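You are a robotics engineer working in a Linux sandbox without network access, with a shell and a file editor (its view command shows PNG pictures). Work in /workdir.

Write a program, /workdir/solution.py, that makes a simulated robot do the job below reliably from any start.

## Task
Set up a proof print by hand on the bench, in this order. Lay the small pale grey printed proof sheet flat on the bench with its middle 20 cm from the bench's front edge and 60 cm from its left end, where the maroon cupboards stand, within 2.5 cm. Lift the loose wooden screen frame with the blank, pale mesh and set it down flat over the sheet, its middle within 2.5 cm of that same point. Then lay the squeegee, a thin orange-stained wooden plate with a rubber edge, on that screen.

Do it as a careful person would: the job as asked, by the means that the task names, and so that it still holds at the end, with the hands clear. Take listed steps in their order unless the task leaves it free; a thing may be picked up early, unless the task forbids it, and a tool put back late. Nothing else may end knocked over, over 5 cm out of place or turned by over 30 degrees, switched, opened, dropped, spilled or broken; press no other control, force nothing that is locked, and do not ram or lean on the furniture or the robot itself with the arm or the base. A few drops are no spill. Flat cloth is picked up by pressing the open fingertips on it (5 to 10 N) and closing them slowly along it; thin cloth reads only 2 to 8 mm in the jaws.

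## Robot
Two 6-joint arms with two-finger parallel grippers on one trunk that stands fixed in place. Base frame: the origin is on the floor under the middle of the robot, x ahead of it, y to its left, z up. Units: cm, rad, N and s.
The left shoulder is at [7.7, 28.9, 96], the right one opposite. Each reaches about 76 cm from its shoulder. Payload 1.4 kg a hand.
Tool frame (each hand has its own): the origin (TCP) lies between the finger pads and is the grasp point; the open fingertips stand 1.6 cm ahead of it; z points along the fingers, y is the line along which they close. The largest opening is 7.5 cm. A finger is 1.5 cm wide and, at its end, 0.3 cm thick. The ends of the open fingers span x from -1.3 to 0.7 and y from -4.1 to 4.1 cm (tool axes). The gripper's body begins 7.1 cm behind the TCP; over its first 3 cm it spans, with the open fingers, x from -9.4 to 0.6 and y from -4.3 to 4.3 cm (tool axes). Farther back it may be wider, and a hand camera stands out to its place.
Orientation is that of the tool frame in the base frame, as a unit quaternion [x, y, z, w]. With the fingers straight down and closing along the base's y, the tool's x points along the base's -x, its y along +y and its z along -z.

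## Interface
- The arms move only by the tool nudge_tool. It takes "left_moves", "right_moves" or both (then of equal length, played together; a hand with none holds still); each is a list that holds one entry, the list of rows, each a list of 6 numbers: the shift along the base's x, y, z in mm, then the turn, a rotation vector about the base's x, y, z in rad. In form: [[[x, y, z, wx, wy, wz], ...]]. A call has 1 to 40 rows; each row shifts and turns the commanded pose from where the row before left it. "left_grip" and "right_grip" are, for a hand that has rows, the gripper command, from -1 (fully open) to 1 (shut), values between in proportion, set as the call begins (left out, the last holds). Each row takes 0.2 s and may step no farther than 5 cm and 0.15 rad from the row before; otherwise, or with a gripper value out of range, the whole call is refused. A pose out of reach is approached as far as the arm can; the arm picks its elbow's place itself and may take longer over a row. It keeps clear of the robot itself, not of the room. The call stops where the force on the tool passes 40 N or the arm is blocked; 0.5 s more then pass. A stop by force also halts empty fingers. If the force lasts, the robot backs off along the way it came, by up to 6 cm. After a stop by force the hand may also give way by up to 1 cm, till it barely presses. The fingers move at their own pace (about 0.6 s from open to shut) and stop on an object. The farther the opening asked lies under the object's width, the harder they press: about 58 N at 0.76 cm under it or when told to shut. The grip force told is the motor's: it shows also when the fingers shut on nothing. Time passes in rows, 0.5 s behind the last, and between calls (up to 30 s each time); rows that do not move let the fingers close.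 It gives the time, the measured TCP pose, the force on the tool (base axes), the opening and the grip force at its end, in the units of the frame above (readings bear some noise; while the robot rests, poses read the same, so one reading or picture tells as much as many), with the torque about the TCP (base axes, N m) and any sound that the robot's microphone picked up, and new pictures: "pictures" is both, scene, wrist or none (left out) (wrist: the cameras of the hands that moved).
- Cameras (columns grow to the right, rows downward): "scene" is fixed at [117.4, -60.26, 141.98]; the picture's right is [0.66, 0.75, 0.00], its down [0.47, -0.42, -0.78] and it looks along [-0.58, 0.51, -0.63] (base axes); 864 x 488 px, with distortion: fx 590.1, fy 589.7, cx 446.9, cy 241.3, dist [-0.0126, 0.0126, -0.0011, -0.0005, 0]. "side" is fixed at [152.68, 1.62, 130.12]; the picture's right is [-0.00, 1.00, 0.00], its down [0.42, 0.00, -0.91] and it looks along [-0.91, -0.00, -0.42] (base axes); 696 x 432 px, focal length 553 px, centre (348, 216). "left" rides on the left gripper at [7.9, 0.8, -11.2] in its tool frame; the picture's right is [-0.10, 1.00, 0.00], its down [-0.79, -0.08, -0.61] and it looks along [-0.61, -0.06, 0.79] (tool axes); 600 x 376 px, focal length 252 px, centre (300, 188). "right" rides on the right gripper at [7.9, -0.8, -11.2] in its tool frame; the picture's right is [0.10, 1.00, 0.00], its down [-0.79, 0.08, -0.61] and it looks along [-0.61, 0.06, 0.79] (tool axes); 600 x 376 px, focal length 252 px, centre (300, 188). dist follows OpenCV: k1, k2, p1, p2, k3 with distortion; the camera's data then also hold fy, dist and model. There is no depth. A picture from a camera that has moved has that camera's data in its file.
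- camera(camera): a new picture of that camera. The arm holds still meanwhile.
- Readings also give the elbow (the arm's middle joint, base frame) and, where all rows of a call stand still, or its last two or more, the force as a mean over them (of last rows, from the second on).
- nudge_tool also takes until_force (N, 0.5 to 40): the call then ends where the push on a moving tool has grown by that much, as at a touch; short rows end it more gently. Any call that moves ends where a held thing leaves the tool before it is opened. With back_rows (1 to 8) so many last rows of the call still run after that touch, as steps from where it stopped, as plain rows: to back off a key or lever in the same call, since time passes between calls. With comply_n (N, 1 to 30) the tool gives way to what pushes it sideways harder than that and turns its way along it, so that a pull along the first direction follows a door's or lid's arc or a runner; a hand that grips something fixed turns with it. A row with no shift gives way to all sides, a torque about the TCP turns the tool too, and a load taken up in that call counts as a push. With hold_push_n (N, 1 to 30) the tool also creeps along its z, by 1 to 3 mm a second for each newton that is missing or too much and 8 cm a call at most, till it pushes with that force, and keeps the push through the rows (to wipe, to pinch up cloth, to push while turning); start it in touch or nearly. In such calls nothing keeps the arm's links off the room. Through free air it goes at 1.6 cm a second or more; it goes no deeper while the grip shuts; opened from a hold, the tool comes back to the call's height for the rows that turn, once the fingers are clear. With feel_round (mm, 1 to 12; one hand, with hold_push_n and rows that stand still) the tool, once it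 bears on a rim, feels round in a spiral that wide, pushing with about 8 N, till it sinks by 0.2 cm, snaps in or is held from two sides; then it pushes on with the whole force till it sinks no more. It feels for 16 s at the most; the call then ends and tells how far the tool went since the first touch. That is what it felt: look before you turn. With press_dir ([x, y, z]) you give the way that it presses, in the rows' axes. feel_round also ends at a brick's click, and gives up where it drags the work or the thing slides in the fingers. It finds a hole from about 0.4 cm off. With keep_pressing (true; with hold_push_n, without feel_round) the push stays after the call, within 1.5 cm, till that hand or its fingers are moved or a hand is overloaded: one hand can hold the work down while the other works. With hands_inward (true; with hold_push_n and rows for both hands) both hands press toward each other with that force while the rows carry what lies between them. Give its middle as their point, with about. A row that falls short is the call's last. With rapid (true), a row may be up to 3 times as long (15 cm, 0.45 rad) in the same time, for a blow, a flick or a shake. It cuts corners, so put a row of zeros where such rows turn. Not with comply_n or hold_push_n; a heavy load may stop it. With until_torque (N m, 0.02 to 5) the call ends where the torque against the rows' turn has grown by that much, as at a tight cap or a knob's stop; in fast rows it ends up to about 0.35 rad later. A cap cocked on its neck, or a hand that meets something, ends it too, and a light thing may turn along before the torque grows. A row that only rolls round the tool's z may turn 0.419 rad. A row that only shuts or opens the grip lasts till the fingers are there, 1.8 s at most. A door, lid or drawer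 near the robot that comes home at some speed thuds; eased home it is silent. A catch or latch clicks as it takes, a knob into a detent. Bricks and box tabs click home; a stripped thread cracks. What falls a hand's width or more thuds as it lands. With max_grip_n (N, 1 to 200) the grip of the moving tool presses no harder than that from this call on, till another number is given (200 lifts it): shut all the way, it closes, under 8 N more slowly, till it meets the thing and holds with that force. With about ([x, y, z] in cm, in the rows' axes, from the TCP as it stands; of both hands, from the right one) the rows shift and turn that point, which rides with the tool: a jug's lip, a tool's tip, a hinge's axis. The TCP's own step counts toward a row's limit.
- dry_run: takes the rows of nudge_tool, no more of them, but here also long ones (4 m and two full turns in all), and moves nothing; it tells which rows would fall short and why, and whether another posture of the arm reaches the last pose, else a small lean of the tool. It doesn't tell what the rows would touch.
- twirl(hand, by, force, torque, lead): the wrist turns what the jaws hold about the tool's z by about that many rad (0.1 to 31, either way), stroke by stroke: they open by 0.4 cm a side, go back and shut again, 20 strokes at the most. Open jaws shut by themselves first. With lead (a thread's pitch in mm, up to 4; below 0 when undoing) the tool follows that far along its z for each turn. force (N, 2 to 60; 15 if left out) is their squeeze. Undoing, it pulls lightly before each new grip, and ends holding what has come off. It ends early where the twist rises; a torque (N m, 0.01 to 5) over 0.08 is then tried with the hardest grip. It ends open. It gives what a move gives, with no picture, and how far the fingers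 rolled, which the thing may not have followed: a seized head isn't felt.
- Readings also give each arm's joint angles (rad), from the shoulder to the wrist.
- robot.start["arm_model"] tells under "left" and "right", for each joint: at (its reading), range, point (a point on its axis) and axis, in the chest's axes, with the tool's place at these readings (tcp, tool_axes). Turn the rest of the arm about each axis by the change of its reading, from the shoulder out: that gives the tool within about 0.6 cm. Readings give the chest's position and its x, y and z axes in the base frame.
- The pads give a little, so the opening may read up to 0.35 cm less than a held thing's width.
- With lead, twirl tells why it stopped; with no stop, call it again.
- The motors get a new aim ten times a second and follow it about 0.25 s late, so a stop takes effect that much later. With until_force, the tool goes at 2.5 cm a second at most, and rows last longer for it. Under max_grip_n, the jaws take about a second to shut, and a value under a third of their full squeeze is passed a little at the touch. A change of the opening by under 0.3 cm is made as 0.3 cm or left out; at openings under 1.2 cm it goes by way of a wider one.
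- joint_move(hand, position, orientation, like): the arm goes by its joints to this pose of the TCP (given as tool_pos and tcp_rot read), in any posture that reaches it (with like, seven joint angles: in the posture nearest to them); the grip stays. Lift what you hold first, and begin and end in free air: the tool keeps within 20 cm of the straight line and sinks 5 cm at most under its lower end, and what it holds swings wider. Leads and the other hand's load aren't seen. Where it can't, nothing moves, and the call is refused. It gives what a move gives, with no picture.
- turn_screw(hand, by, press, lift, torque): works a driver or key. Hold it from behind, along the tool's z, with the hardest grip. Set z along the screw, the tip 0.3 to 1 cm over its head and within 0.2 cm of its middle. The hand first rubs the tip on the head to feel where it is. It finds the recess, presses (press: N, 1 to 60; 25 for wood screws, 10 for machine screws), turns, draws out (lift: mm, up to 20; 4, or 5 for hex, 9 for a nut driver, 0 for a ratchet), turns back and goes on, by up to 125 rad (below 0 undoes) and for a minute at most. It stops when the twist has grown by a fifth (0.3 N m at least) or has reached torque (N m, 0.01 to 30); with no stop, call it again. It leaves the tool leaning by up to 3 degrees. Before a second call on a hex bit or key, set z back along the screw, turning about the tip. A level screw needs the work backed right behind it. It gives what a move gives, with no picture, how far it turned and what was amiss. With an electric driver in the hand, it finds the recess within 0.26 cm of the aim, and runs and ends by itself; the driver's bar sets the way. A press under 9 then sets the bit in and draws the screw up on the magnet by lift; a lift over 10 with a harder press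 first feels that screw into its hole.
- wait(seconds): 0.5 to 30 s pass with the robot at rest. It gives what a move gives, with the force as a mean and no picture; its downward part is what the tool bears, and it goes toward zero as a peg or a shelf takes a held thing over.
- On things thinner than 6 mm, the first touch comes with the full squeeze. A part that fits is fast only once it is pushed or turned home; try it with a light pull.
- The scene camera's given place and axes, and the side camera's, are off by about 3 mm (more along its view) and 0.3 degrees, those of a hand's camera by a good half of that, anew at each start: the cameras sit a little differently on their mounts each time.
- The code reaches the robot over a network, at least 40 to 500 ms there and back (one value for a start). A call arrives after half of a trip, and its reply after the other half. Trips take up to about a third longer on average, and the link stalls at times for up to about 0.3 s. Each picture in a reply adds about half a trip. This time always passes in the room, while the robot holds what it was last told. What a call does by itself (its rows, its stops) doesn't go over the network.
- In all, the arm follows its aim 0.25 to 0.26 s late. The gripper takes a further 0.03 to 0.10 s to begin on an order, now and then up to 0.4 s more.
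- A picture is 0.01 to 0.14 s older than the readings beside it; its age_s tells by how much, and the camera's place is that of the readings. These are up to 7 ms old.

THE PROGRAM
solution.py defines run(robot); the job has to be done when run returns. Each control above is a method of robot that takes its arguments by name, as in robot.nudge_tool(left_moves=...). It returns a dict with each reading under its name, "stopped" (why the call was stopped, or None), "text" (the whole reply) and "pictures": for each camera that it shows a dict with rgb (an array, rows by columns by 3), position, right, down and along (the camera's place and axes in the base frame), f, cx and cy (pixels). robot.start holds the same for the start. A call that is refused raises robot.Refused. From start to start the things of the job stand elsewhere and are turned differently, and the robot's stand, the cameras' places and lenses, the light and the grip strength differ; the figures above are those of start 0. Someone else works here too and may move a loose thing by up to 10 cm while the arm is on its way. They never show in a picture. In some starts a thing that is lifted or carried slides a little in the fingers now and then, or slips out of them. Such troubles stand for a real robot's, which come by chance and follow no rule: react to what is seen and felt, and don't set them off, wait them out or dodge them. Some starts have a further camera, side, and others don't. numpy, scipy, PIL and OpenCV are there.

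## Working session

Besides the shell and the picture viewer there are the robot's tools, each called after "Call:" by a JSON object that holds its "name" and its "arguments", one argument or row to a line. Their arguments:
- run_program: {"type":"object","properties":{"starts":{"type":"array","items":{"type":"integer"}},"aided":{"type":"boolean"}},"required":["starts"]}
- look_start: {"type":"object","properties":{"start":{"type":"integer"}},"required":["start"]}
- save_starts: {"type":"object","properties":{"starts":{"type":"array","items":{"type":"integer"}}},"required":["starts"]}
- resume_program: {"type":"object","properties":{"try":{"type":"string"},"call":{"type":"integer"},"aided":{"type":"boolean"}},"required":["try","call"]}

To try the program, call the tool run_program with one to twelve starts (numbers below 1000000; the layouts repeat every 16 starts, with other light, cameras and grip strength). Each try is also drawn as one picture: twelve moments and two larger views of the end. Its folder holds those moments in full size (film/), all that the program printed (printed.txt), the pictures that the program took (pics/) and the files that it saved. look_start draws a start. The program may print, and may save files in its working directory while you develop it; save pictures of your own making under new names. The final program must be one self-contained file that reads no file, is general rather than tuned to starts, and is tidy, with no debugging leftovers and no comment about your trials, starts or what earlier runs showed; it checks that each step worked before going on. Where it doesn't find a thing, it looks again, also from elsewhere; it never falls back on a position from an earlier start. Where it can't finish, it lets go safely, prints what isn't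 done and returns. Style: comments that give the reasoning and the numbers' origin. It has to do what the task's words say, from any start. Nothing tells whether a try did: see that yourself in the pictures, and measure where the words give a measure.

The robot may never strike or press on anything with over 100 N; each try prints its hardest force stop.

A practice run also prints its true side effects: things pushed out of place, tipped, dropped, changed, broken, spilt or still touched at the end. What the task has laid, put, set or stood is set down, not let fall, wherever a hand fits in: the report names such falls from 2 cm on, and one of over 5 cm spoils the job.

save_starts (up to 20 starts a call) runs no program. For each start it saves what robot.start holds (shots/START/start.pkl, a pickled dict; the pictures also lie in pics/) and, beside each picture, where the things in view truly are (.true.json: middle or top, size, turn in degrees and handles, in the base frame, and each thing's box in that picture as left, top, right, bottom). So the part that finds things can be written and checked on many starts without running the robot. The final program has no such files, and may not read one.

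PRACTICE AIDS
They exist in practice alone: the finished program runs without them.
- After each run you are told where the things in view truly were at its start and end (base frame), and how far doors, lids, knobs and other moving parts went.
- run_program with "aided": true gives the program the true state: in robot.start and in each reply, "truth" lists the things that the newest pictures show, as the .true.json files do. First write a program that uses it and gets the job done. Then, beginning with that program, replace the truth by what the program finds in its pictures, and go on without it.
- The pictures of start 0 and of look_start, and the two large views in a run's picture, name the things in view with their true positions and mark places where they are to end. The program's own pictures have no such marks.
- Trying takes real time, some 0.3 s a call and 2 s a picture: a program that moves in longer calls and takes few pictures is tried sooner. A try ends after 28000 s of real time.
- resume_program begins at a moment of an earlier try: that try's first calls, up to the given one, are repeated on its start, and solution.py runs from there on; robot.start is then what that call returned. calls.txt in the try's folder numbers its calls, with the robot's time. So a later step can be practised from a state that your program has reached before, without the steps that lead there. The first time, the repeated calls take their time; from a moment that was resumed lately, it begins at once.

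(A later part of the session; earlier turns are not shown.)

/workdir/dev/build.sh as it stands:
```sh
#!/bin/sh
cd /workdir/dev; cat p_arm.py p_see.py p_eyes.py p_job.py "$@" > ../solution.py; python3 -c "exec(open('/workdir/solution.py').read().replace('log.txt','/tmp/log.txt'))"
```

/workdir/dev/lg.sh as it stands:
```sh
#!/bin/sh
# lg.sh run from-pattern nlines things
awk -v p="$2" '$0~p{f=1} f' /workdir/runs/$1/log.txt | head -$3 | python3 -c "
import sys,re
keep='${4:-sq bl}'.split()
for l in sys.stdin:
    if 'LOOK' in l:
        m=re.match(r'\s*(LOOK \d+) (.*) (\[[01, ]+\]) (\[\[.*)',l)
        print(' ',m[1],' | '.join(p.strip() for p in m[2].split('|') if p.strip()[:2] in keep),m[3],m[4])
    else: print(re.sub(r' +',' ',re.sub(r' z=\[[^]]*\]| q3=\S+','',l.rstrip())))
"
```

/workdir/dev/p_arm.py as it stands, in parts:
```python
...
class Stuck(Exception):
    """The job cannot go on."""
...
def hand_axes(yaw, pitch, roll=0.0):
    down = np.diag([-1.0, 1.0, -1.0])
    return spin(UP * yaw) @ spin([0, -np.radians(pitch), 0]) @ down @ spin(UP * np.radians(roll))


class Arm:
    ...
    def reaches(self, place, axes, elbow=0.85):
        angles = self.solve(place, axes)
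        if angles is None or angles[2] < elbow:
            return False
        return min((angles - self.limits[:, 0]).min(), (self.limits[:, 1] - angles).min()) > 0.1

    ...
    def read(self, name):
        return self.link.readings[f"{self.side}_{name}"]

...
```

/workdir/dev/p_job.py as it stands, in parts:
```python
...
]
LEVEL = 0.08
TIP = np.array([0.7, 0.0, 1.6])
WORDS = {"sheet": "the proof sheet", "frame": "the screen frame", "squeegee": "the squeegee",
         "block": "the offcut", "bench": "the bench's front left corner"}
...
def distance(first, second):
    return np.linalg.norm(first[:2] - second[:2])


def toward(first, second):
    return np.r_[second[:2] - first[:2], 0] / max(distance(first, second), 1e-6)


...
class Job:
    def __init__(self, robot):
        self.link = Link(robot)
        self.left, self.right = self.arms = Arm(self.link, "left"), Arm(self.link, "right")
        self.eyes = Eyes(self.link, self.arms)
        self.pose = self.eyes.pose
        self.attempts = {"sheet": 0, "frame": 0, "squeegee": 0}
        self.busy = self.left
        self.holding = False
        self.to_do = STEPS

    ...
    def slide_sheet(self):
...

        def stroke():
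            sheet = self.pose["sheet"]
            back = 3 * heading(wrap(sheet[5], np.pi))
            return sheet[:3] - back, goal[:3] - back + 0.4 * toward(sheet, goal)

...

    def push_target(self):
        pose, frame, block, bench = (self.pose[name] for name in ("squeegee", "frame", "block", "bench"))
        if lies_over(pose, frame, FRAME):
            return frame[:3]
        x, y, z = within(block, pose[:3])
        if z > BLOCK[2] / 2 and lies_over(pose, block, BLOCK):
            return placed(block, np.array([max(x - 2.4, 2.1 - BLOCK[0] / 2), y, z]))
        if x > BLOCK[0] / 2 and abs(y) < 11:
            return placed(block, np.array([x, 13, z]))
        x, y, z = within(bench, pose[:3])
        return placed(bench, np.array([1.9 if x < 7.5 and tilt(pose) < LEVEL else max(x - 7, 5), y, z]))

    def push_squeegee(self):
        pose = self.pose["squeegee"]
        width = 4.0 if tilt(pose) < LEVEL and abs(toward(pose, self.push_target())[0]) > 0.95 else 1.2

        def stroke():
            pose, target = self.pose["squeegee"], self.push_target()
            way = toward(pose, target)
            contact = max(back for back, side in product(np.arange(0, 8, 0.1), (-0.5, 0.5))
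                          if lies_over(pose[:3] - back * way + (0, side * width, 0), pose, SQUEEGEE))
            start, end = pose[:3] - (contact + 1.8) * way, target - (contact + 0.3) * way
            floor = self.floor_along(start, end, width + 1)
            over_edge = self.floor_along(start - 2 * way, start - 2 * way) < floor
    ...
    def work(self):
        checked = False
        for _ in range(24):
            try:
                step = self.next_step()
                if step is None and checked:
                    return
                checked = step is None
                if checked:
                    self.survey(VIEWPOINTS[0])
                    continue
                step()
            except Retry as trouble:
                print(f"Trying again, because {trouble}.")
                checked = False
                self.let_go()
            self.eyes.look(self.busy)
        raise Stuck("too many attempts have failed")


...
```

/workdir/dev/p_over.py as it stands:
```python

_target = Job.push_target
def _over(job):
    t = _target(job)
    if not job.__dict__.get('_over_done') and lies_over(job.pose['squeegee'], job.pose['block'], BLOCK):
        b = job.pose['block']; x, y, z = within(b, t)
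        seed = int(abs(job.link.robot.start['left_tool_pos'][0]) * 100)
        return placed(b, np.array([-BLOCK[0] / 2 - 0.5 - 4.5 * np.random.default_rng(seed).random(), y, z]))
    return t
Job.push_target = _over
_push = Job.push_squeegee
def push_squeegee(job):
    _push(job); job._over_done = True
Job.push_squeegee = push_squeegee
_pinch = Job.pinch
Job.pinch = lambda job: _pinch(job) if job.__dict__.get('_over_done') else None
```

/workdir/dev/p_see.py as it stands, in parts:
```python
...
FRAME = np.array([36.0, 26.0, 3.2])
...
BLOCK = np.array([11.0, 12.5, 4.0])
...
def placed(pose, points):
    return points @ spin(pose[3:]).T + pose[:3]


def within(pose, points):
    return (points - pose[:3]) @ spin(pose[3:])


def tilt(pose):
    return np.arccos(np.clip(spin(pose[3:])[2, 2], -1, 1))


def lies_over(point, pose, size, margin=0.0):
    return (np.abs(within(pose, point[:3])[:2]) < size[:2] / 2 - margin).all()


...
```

View /workdir/runs/015_start12/film.png

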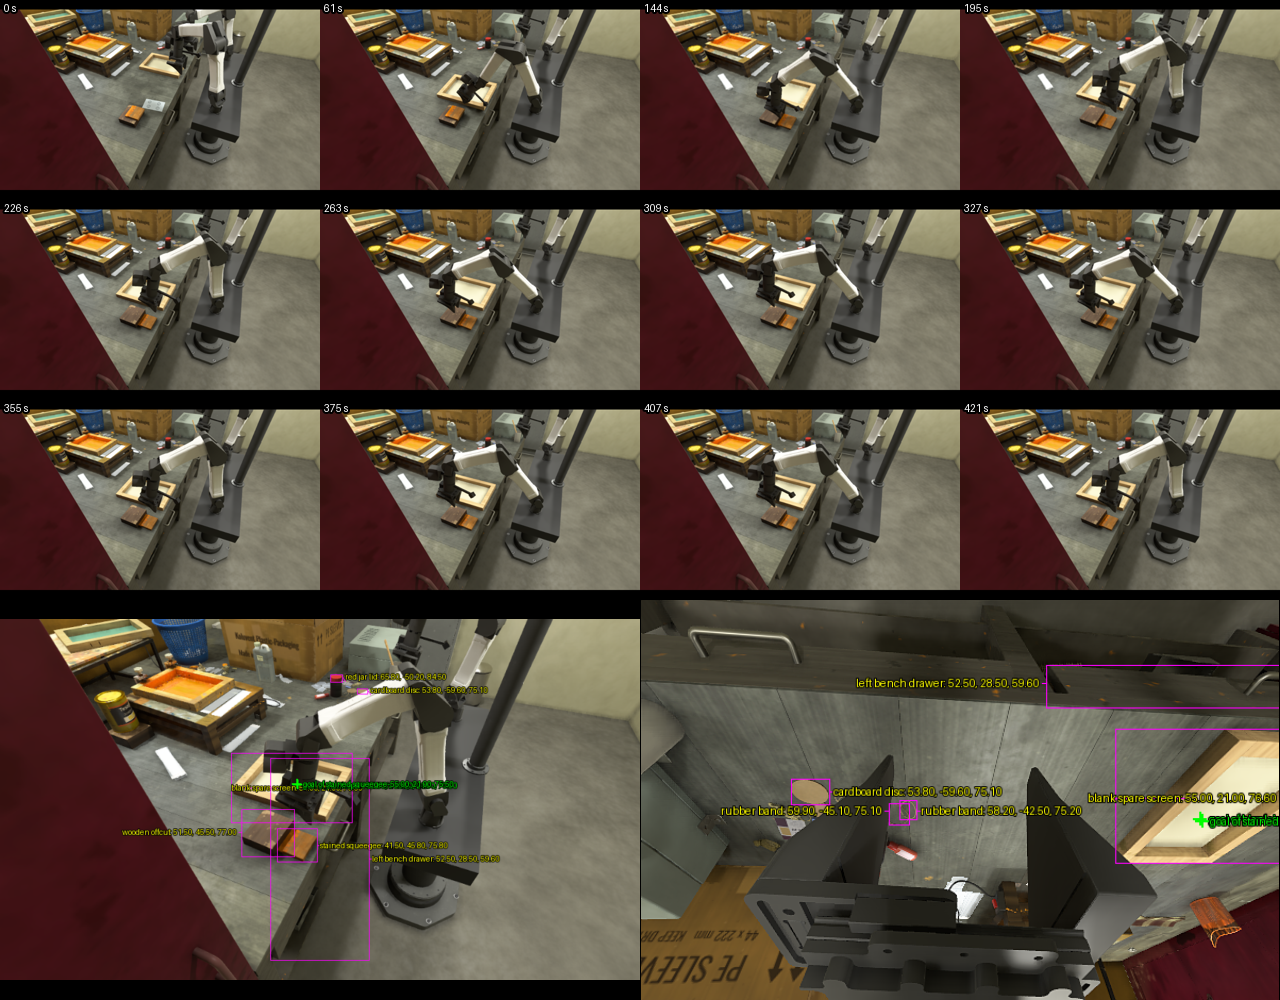

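```bash
cd /workdir/dev && cat > t13.py <<'EOF'
from off import *
L=ARMS['left']
for front in (35,40,45):
  for y in (35,40,45,50,55,60):
    row=[]
    for yaw in (0,-0.2,-0.4,-0.6,-0.8,0.2,0.4):
        ok=[pi for pi in (72,68,64) if all(L.reaches(np.array([front-2.0,y,75.85])-d*hand_axes(yaw,pi,-90)[:,2],hand_axes(yaw,pi,-90)) for d in(0,4))]
        row.append(f'{yaw}:{max(ok) if ok else "-"}')
    push=[pi for pi in range(10,41,5) if all(L.reaches(np.array([front+dx,y,75.5])-hand_axes(0,pi)@np.array([.7,0,1.6]),hand_axes(0,pi)) for dx in (6,14))]
    print(front,y,' '.join(row),push[:1])
EOF
python3 t13.py
```

```text
35 35 0:- -0.2:- -0.4:72 -0.6:72 -0.8:72 0.2:- 0.4:- [10]
35 40 0:- -0.2:68 -0.4:72 -0.6:72 -0.8:72 0.2:- 0.4:- [10]
35 45 0:68 -0.2:72 -0.4:72 -0.6:72 -0.8:72 0.2:- 0.4:- [10]
35 50 0:72 -0.2:72 -0.4:72 -0.6:72 -0.8:68 0.2:64 0.4:- [10]
35 55 0:72 -0.2:72 -0.4:72 -0.6:72 -0.8:- 0.2:72 0.4:64 [10]
35 60 0:72 -0.2:72 -0.4:72 -0.6:64 -0.8:- 0.2:72 0.4:68 [20]
40 35 0:- -0.2:- -0.4:68 -0.6:72 -0.8:72 0.2:- 0.4:- [10]
40 40 0:- -0.2:68 -0.4:72 -0.6:72 -0.8:72 0.2:- 0.4:- [10]
40 45 0:64 -0.2:72 -0.4:72 -0.6:72 -0.8:72 0.2:- 0.4:- [10]
40 50 0:72 -0.2:72 -0.4:72 -0.6:72 -0.8:72 0.2:64 0.4:- [15]
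40 55 0:72 -0.2:72 -0.4:72 -0.6:72 -0.8:- 0.2:72 0.4:64 [20]
40 60 0:72 -0.2:72 -0.4:72 -0.6:64 -0.8:- 0.2:72 0.4:68 [30]
45 35 0:- -0.2:64 -0.4:72 -0.6:72 -0.8:72 0.2:- 0.4:- [20]
45 40 0:- -0.2:68 -0.4:72 -0.6:72 -0.8:72 0.2:- 0.4:- [20]
45 45 0:68 -0.2:72 -0.4:72 -0.6:72 -0.8:72 0.2:- 0.4:- [25]
45 50 0:72 -0.2:72 -0.4:72 -0.6:72 -0.8:72 0.2:64 0.4:- [25]
45 55 0:72 -0.2:72 -0.4:72 -0.6:72 -0.8:- 0.2:72 0.4:64 [30]
45 60 0:72 -0.2:72 -0.4:72 -0.6:- -0.8:- 0.2:72 0.4:72 [40]
```

```bash
cd /workdir/dev && python3 - <<'EOF'
s=open('p_job.py').read()
old=s[s.index("    def push_target(self):"):s.index("        def stroke():\n            pose, target")]
new='''    def push_target(self):
        pose, frame, block, bench = (self.pose[name] for name in ("squeegee", "frame", "block", "bench"))
        if lies_over(pose, frame, FRAME):
            return frame[:3]
        x, y, z = within(block, pose[:3])
        flat = tilt(pose) < LEVEL
        if z > BLOCK[2] / 2 and lies_over(pose, block, BLOCK):
            return placed(block, np.array([max(x - 2.4, INSET - BLOCK[0] / 2), y, z]))
        if x > BLOCK[0] / 2 and abs(y) < 11:
            return placed(block, np.array([x, 13, z]))
        if flat and -14 < x < 0 and abs(y) < 9.5:
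            return placed(block, np.array([x, min(y + 7, 11), z]))
        x, y, z = within(bench, pose[:3])
        return placed(bench, np.array([max(x - 2.4, INSET) if x < 6 and flat else max(x - 7, 4.5), y, z]))

    def push_squeegee(self):
        pose = self.pose["squeegee"]
        if sum(distance(pose, earlier) < 0.5 for earlier in self.pushed_from) > 2:
            raise Stuck("the squeegee does not move when I push it")
        self.pushed_from.append(pose)
        width = 4.0 if tilt(pose) < LEVEL and abs(toward(pose, self.push_target())[0]) > 0.95 else 1.2

'''
s=s.replace(old,new)
s=s.replace("LEVEL = 0.08\n","LEVEL = 0.08\nINSET = 2.1\n")
s=s.replace("        self.busy = self.left\n","        self.pushed_from = []\n        self.busy = self.left\n")
s=s.replace("for _ in range(24):","for _ in range(30):")
open('p_job.py','w').write(s)
EOF
./build.sh p_debug.py p_over.py && echo ok
```

```text
ok
```

Call:
{"name": "run_program", "arguments": {
  "starts": [0,4,9],
  "aided": true
}}

```text
start 0: the program ran to its end; ended at 258 s after 229 calls; force stops 0; side effects: none; picture: runs/016_start0/film.png
truly, at the start (base frame, cm): proof sheet middle [55.0, 21.0, 75.1], its own corners [[47.5, 24.5, 75.0], [48.6, 15.8, 75.0], [62.5, 17.5, 75.0], [61.4, 26.2, 75.0]], 100% lying open; front bench strip top [57.5, 7.0, 75.0], turned -90.0 degrees; blank spare screen middle [63.5, -23.7, 76.6], turned 0.0 degrees; stained squeegee middle [60.9, 35.0, 79.8], turned -90.0 degrees
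truly, at the end (base frame, cm): proof sheet middle [65.3, 11.3, 75.0], its own corners [[57.9, 15.0, 75.0], [58.8, 6.2, 75.0], [72.8, 7.7, 75.0], [71.8, 16.5, 75.0]], 100% lying open; front bench strip top [57.5, 7.0, 75.0], turned -90.0 degrees; blank spare screen middle [64.9, 11.4, 76.6], turned 0.0 degrees; stained squeegee middle [67.5, 9.2, 76.1], turned -90.0 degrees; wooden offcut middle [62.8, 36.0, 77.0], turned -90.0 degrees
truly, parts that move: left bench drawer slides from 0 (shut) to 320 (open) mm: 0 at the start, 0 to 0 on the way, 0 at the end; press lamp switch turns from -12 (shut) to 12 (open) degrees: -12 at the start, -12 to -12 on the way, -12 at the end
slide_sheet; set_frame; set_frame; push_squeegee 3.4; push_squeegee -3.8; push_squeegee -4.6; push_squeegee -5.1; push_squeegee -5.3; push_squeegee -8.0; carry_squeegee -10.8; None; None;

start 4: the program ran to its end; ended at 326 s after 220 calls; force stops 0; side effects: none; picture: runs/016_start4/film.png
truly, at the start (base frame, cm): proof sheet middle [45.0, 31.0, 75.1], its own corners [[37.5, 34.5, 75.0], [38.6, 25.8, 75.0], [52.5, 27.5, 75.0], [51.4, 36.2, 75.0]], 100% lying open; front bench strip top [47.5, 17.0, 75.0], turned -90.0 degrees; blank spare screen middle [60.3, -11.6, 76.6], turned 0.0 degrees; stained squeegee middle [50.9, 45.0, 79.8], turned -90.0 degrees; rubber band middle [58.2, -42.5, 75.2]; rubber band middle [59.9, -45.1, 75.1]; wooden offcut middle [53.0, 46.0, 77.0], turned -90.0 degrees; rubber band middle [55.0, -51.9, 75.2]
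truly, at the end (base frame, cm): proof sheet middle [55.2, 21.2, 75.0], its own corners [[47.7, 24.6, 75.0], [48.8, 15.9, 75.0], [62.7, 17.7, 75.0], [61.6, 26.4, 75.0]], 100% lying open; front bench strip top [47.5, 17.0, 75.0], turned -90.0 degrees; blank spare screen middle [54.8, 20.9, 76.6], turned 0.0 degrees; stained squeegee middle [57.8, 19.1, 76.1], turned -90.0 degrees; wooden offcut middle [52.8, 46.0, 77.0], turned -90.0 degrees
truly, parts that move: left bench drawer slides from 0 (shut) to 320 (open) mm: 0 at the start, 0 to 0 on the way, 0 at the end; press lamp switch turns from -12 (shut) to 12 (open) degrees: -12 at the start, -12 to -12 on the way, -12 at the end
slide_sheet; set_frame; set_frame; push_squeegee 3.4; Trying again, because the squeegee is not where it was.
push_squeegee 6.4; push_squeegee -3.1; push_squeegee -4.4; push_squeegee -4.5; push_squeegee -4.7; push_squeegee -8.3; carry_squeegee -10.6; None; None;

start 9: the program ran to its end; ended at 275 s after 186 calls; force stops 0; side effects: none; picture: runs/016_start9/film.png
truly, at the start (base frame, cm): proof sheet middle [50.0, 26.0, 75.1], its own corners [[42.5, 29.5, 75.0], [43.6, 20.8, 75.0], [57.5, 22.5, 75.0], [56.4, 31.2, 75.0]], 100% lying open; front bench strip top [52.5, 12.0, 75.0], turned -90.0 degrees; blank spare screen middle [56.5, -12.8, 76.6], turned 0.0 degrees; stained squeegee middle [55.9, 40.0, 79.8], turned -90.0 degrees
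truly, at the end (base frame, cm): proof sheet middle [60.7, 16.4, 75.0], its own corners [[53.2, 19.9, 75.0], [54.3, 11.1, 75.0], [68.2, 12.9, 75.0], [67.1, 21.6, 75.0]], 100% lying open; front bench strip top [52.5, 12.0, 75.0], turned -90.0 degrees; blank spare screen middle [60.0, 15.8, 76.6], turned 0.0 degrees; stained squeegee middle [62.7, 14.6, 76.1], turned -90.0 degrees; wooden offcut middle [57.6, 40.9, 77.0], turned -91.0 degrees
truly, parts that move: left bench drawer slides from 0 (shut) to 320 (open) mm: 0 at the start, 0 to 0 on the way, 0 at the end
slide_sheet; set_frame; push_squeegee 3.4; push_squeegee -2.5; push_squeegee -4.6; push_squeegee -5.2; push_squeegee -5.7; push_squeegee -8.1; carry_squeegee -10.8; None; None;
```

```bash
cd /workdir/dev && ./lg.sh 016_start9 'STEP push_squeegee -8.1' 45 "sq"
```

```text
STEP push_squeegee -8.1
 197.9 l d=[10. 0.6 -5.5] a=6.2 -> p=[50.56 52.2 86.99] aim-p=[0.2 0.3 0.4] F=[-12.0, -5.2, -1.3] w=4.0
 199.0 l d=[ 0.5 0. -0.8] a=1.6 -> p=[50.99 52.18 86.08] aim-p=[0.2 0.4 0.5] F=[-11.0, -3.7, -2.4] w=4.0
  LOOK 30 sq+0.92 [44.4 52.2 75.8]0 e[ 0.2 -0.2  0. ] [1, 1] [[0.0, -0.7, -0.3, -2.0, 2.0, 2.6]]
 201.7 l d=[ 0.2 -0.2 -5.5] a=0.5 -> p=[51.03 52.38 81.21] aim-p=[ 0.2 0.2 -0. ] F=[3.1, 2.0, 2.5] w=4.0
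  LOOK 31 sq+0.97 [44.2 52.2 75.8]1 e[ 0.  -0.2  0. ] [1, 1] [[-0.1, -0.6, -0.2, -2.1, 2.3, 2.7]]
 205.1 l d=[-0. -0.2 -4.1] a=0.6 -> p=[50.94 52.26 77.24] aim-p=[-0.1 -0. -0. ] F=[1.6, 1.1, 1.8] w=4.0
 207.8 l d=[-3.6 -0. -0. ] a=0.4 -> p=[48.9 52.22 76.76] aim-p=[-1.7 -0. 0.4] F=[7.4, 2.6, 0.2] w=4.0
 209.5 l d=[-1.6 0. 0.4] a=2.5 -> p=[47.2 52.06 76.78] aim-p=[-1.6 0.2 0.8] F=[7.1, 2.0, 0.6] w=4.0
 210.8 l d=[0.1 0.2 0.4] a=1.2 -> p=[46.3 52.06 76.72] aim-p=[-0.5 0.3 1.3] F=[4.6, 2.2, -1.7] w=4.0
 212.2 l d=[ 1.2 -0.3 -0.8] a=1.1 -> p=[46.96 52.02 76.83] aim-p=[0. 0. 0.4] F=[-6.4, -2.6, 0.7] w=4.0
 214.1 l d=[0. 0. 5.] a=0.0 -> p=[46.66 51.69 80.54] aim-p=[0.3 0.4 1.7] F=[-0.2, 0.3, -2.2] w=4.0
 216.2 l d=[-9.3 0.5 10.5] a=4.2 -> p=[38.05 52.45 91.37] aim-p=[-0.4 0.1 1.3] F=[5.7, 3.5, 0.9] w=4.0
  LOOK 32 sq+1.00 [41.7 52.1 75.8]0 e[ 0.2 -0.1  0. ] [1, 1] [[0.3, -0.9, -0.4, -2.3, 1.8, 2.6]]
STEP carry_squeegee -10.8
 221.2 l d=[-4.9 -0.1 -7. ] a=74.9 -> p=[33.36 52.16 85.1 ] aim-p=[-0.2 0.1 0.4] F=[0.2, 1.3, 1.7] w=4.46
 223.5 l d=[ 0.2 -0.1 -7.9] a=35.7 -> p=[33.47 51.82 77.1 ] aim-p=[-0.1 0.3 0.6] F=[-0.3, -1.4, 5.4] w=4.46
 224.6 l d=[0.1 0.3 0.1] a=2.2 -> p=[33.51 51.91 76.8 ] aim-p=[-0.1 0.5 1. ] F=[1.7, -2.3, -1.4] w=4.46
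  LOOK 33 sq+0.96 [41.7 52.1 75.8]0 e[ 0.2 -0.1  0. ] [1, 1] [[1.0, -0.9, 0.0, -5.6, 0.8, 0.8]]
 227.1 l d=[ 0.7 0.2 -0.4] a=4.7 -> p=[34.93 52.3 76.97] aim-p=[-0. 0.3 0.8] F=[-0.6, -0.2, -0.4] w=4.46
 229.4 l d=[ 2.9 -0.2 -1.1] a=0.9 -> p=[37.71 52.03 76.04] aim-p=[0.1 0.4 0.6] F=[-0.9, -1.4, 3.1] w=4.46
 230.5 l d=[ 0.2 0.1 -0.2] a=1.0 -> p=[37.94 52.28 75.85] aim-p=[0.1 0.2 0.6] F=[-0.2, -1.6, 1.9] w=4.46
 234.2 l d=[0 0 0] a=0.0 -> p=[38.13 52.32 76.31] aim-p=[-0.1 0.1 0.2] F=[0.2, 1.1, 0.8] w=2.3
 237.9 l d=[0. 0. 4.] a=0.0 -> p=[37.86 52.03 79.17] aim-p=[0.1 0.4 1.3] F=[0.7, 1.3, -4.6] w=1.69
 240.2 l d=[0 0 0] a=0.0 -> p=[37.84 51.97 79.12] aim-p=[0.2 0.5 1.4] F=[1.1, 0.9, -3.8] w=1.66
 241.8 l d=[0. 0.1 3.9] a=1.4 -> p=[37.98 52.42 83.01] aim-p=[0.1 0.2 1.4] F=[1.6, 0.9, -3.7] w=1.66
 242.9 l d=[-0.1 -0.3 0.1] a=0.7 -> p=[37.8 52.01 83.09] aim-p=[0.1 0.3 1.4] F=[2.2, 0.1, -3.0] w=1.66
 249.8 l d=[ 22.4 -38.2 -0. ] a=7.7 -> p=[60.16 14.18 83.23] aim-p=[ 0.1 -0.1 1.2] F=[-2.6, 2.8, -1.9] w=1.66
 251.3 l d=[ 0. -0.4 -2.6] a=2.2 -> p=[59.98 13.81 80.52] aim-p=[ 0.3 -0.1 1.4] F=[-3.5, 2.5, 2.9] w=1.66
 252.4 l d=[ 0.2 -0. 0.1] a=1.1 -> p=[60.14 13.75 80.45] aim-p=[ 0.4 -0.1 1.5] F=[-3.3, 1.2, 2.2] w=1.66
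 254.4 l d=[ 0. 0. -1.8] a=0.3 -> p=[60.73 13.61 79.94] aim-p=[-0.2 0.1 0.2] F=[-4.4, 2.3, 5.7] w=1.66
 256.3 l d=[0 0 0] a=0.0 -> p=[60.71 13.53 79.94] aim-p=[-0.1 0.1 0.2] F=[-2.6, 1.2, 3.4] w=2.84
 258.2 l d=[0 0 0] a=0.0 -> p=[60.66 13.59 79.64] aim-p=[-0.1 0.1 0.5] F=[-0.9, 0.9, 2.6] w=4.25
 261.4 l d=[-3.5 0. -0. ] a=0.0 -> p=[57.36 13.69 79.05] aim-p=[-0.3 -0. 1.1] F=[3.0, -0.7, -2.5] w=4.25
 263.1 l d=[-1. 0. 3.] a=0.0 -> p=[56.28 13.58 82.14] aim-p=[-0.2 0.1 1. ] F=[3.3, 0.0, -5.8] w=4.25
 266.6 l d=[-4.1 0.2 8.5] a=70.0 -> p=[52.01 13.81 91.17] aim-p=[-0.1 0.1 0.5] F=[-2.3, 1.6, -0.8] w=4.25
  LOOK 34 sq+0.93 [62.8 14.5 76.1]0 e[ 0.1 -0.1 -0. ] [1, 1] [[0.1, 0.3, -0.5, -0.7, 2.4, 2.2]]
STEP None
 270.8 l d=[-22. 29.1 14.3] a=31.5 -> p=[ 28.9 44.01 104.59] aim-p=[0. 0.1 0.9] F=[-2.9, -2.1, -3.8] w=7.49
 272.7 r d=[ 3.1 18.2 2.8] a=3.4 -> p=[ 29.79 -17.86 102.77] aim-p=[ 0.3 -0.1 -0.1] F=[-4.8, -2.9, -5.4] w=7.49
  LOOK 35 sq+0.95 [62.8 14.5 76.1]-1 e[ 0.1 -0.1 -0. ] [1, 1, 1] [[0.3, -0.6, -0.3, -2.2, 1.8, 2.4], [-0.1, 0.5, 0.4, 1.9, -1.0, 1.6]]
STEP None
```

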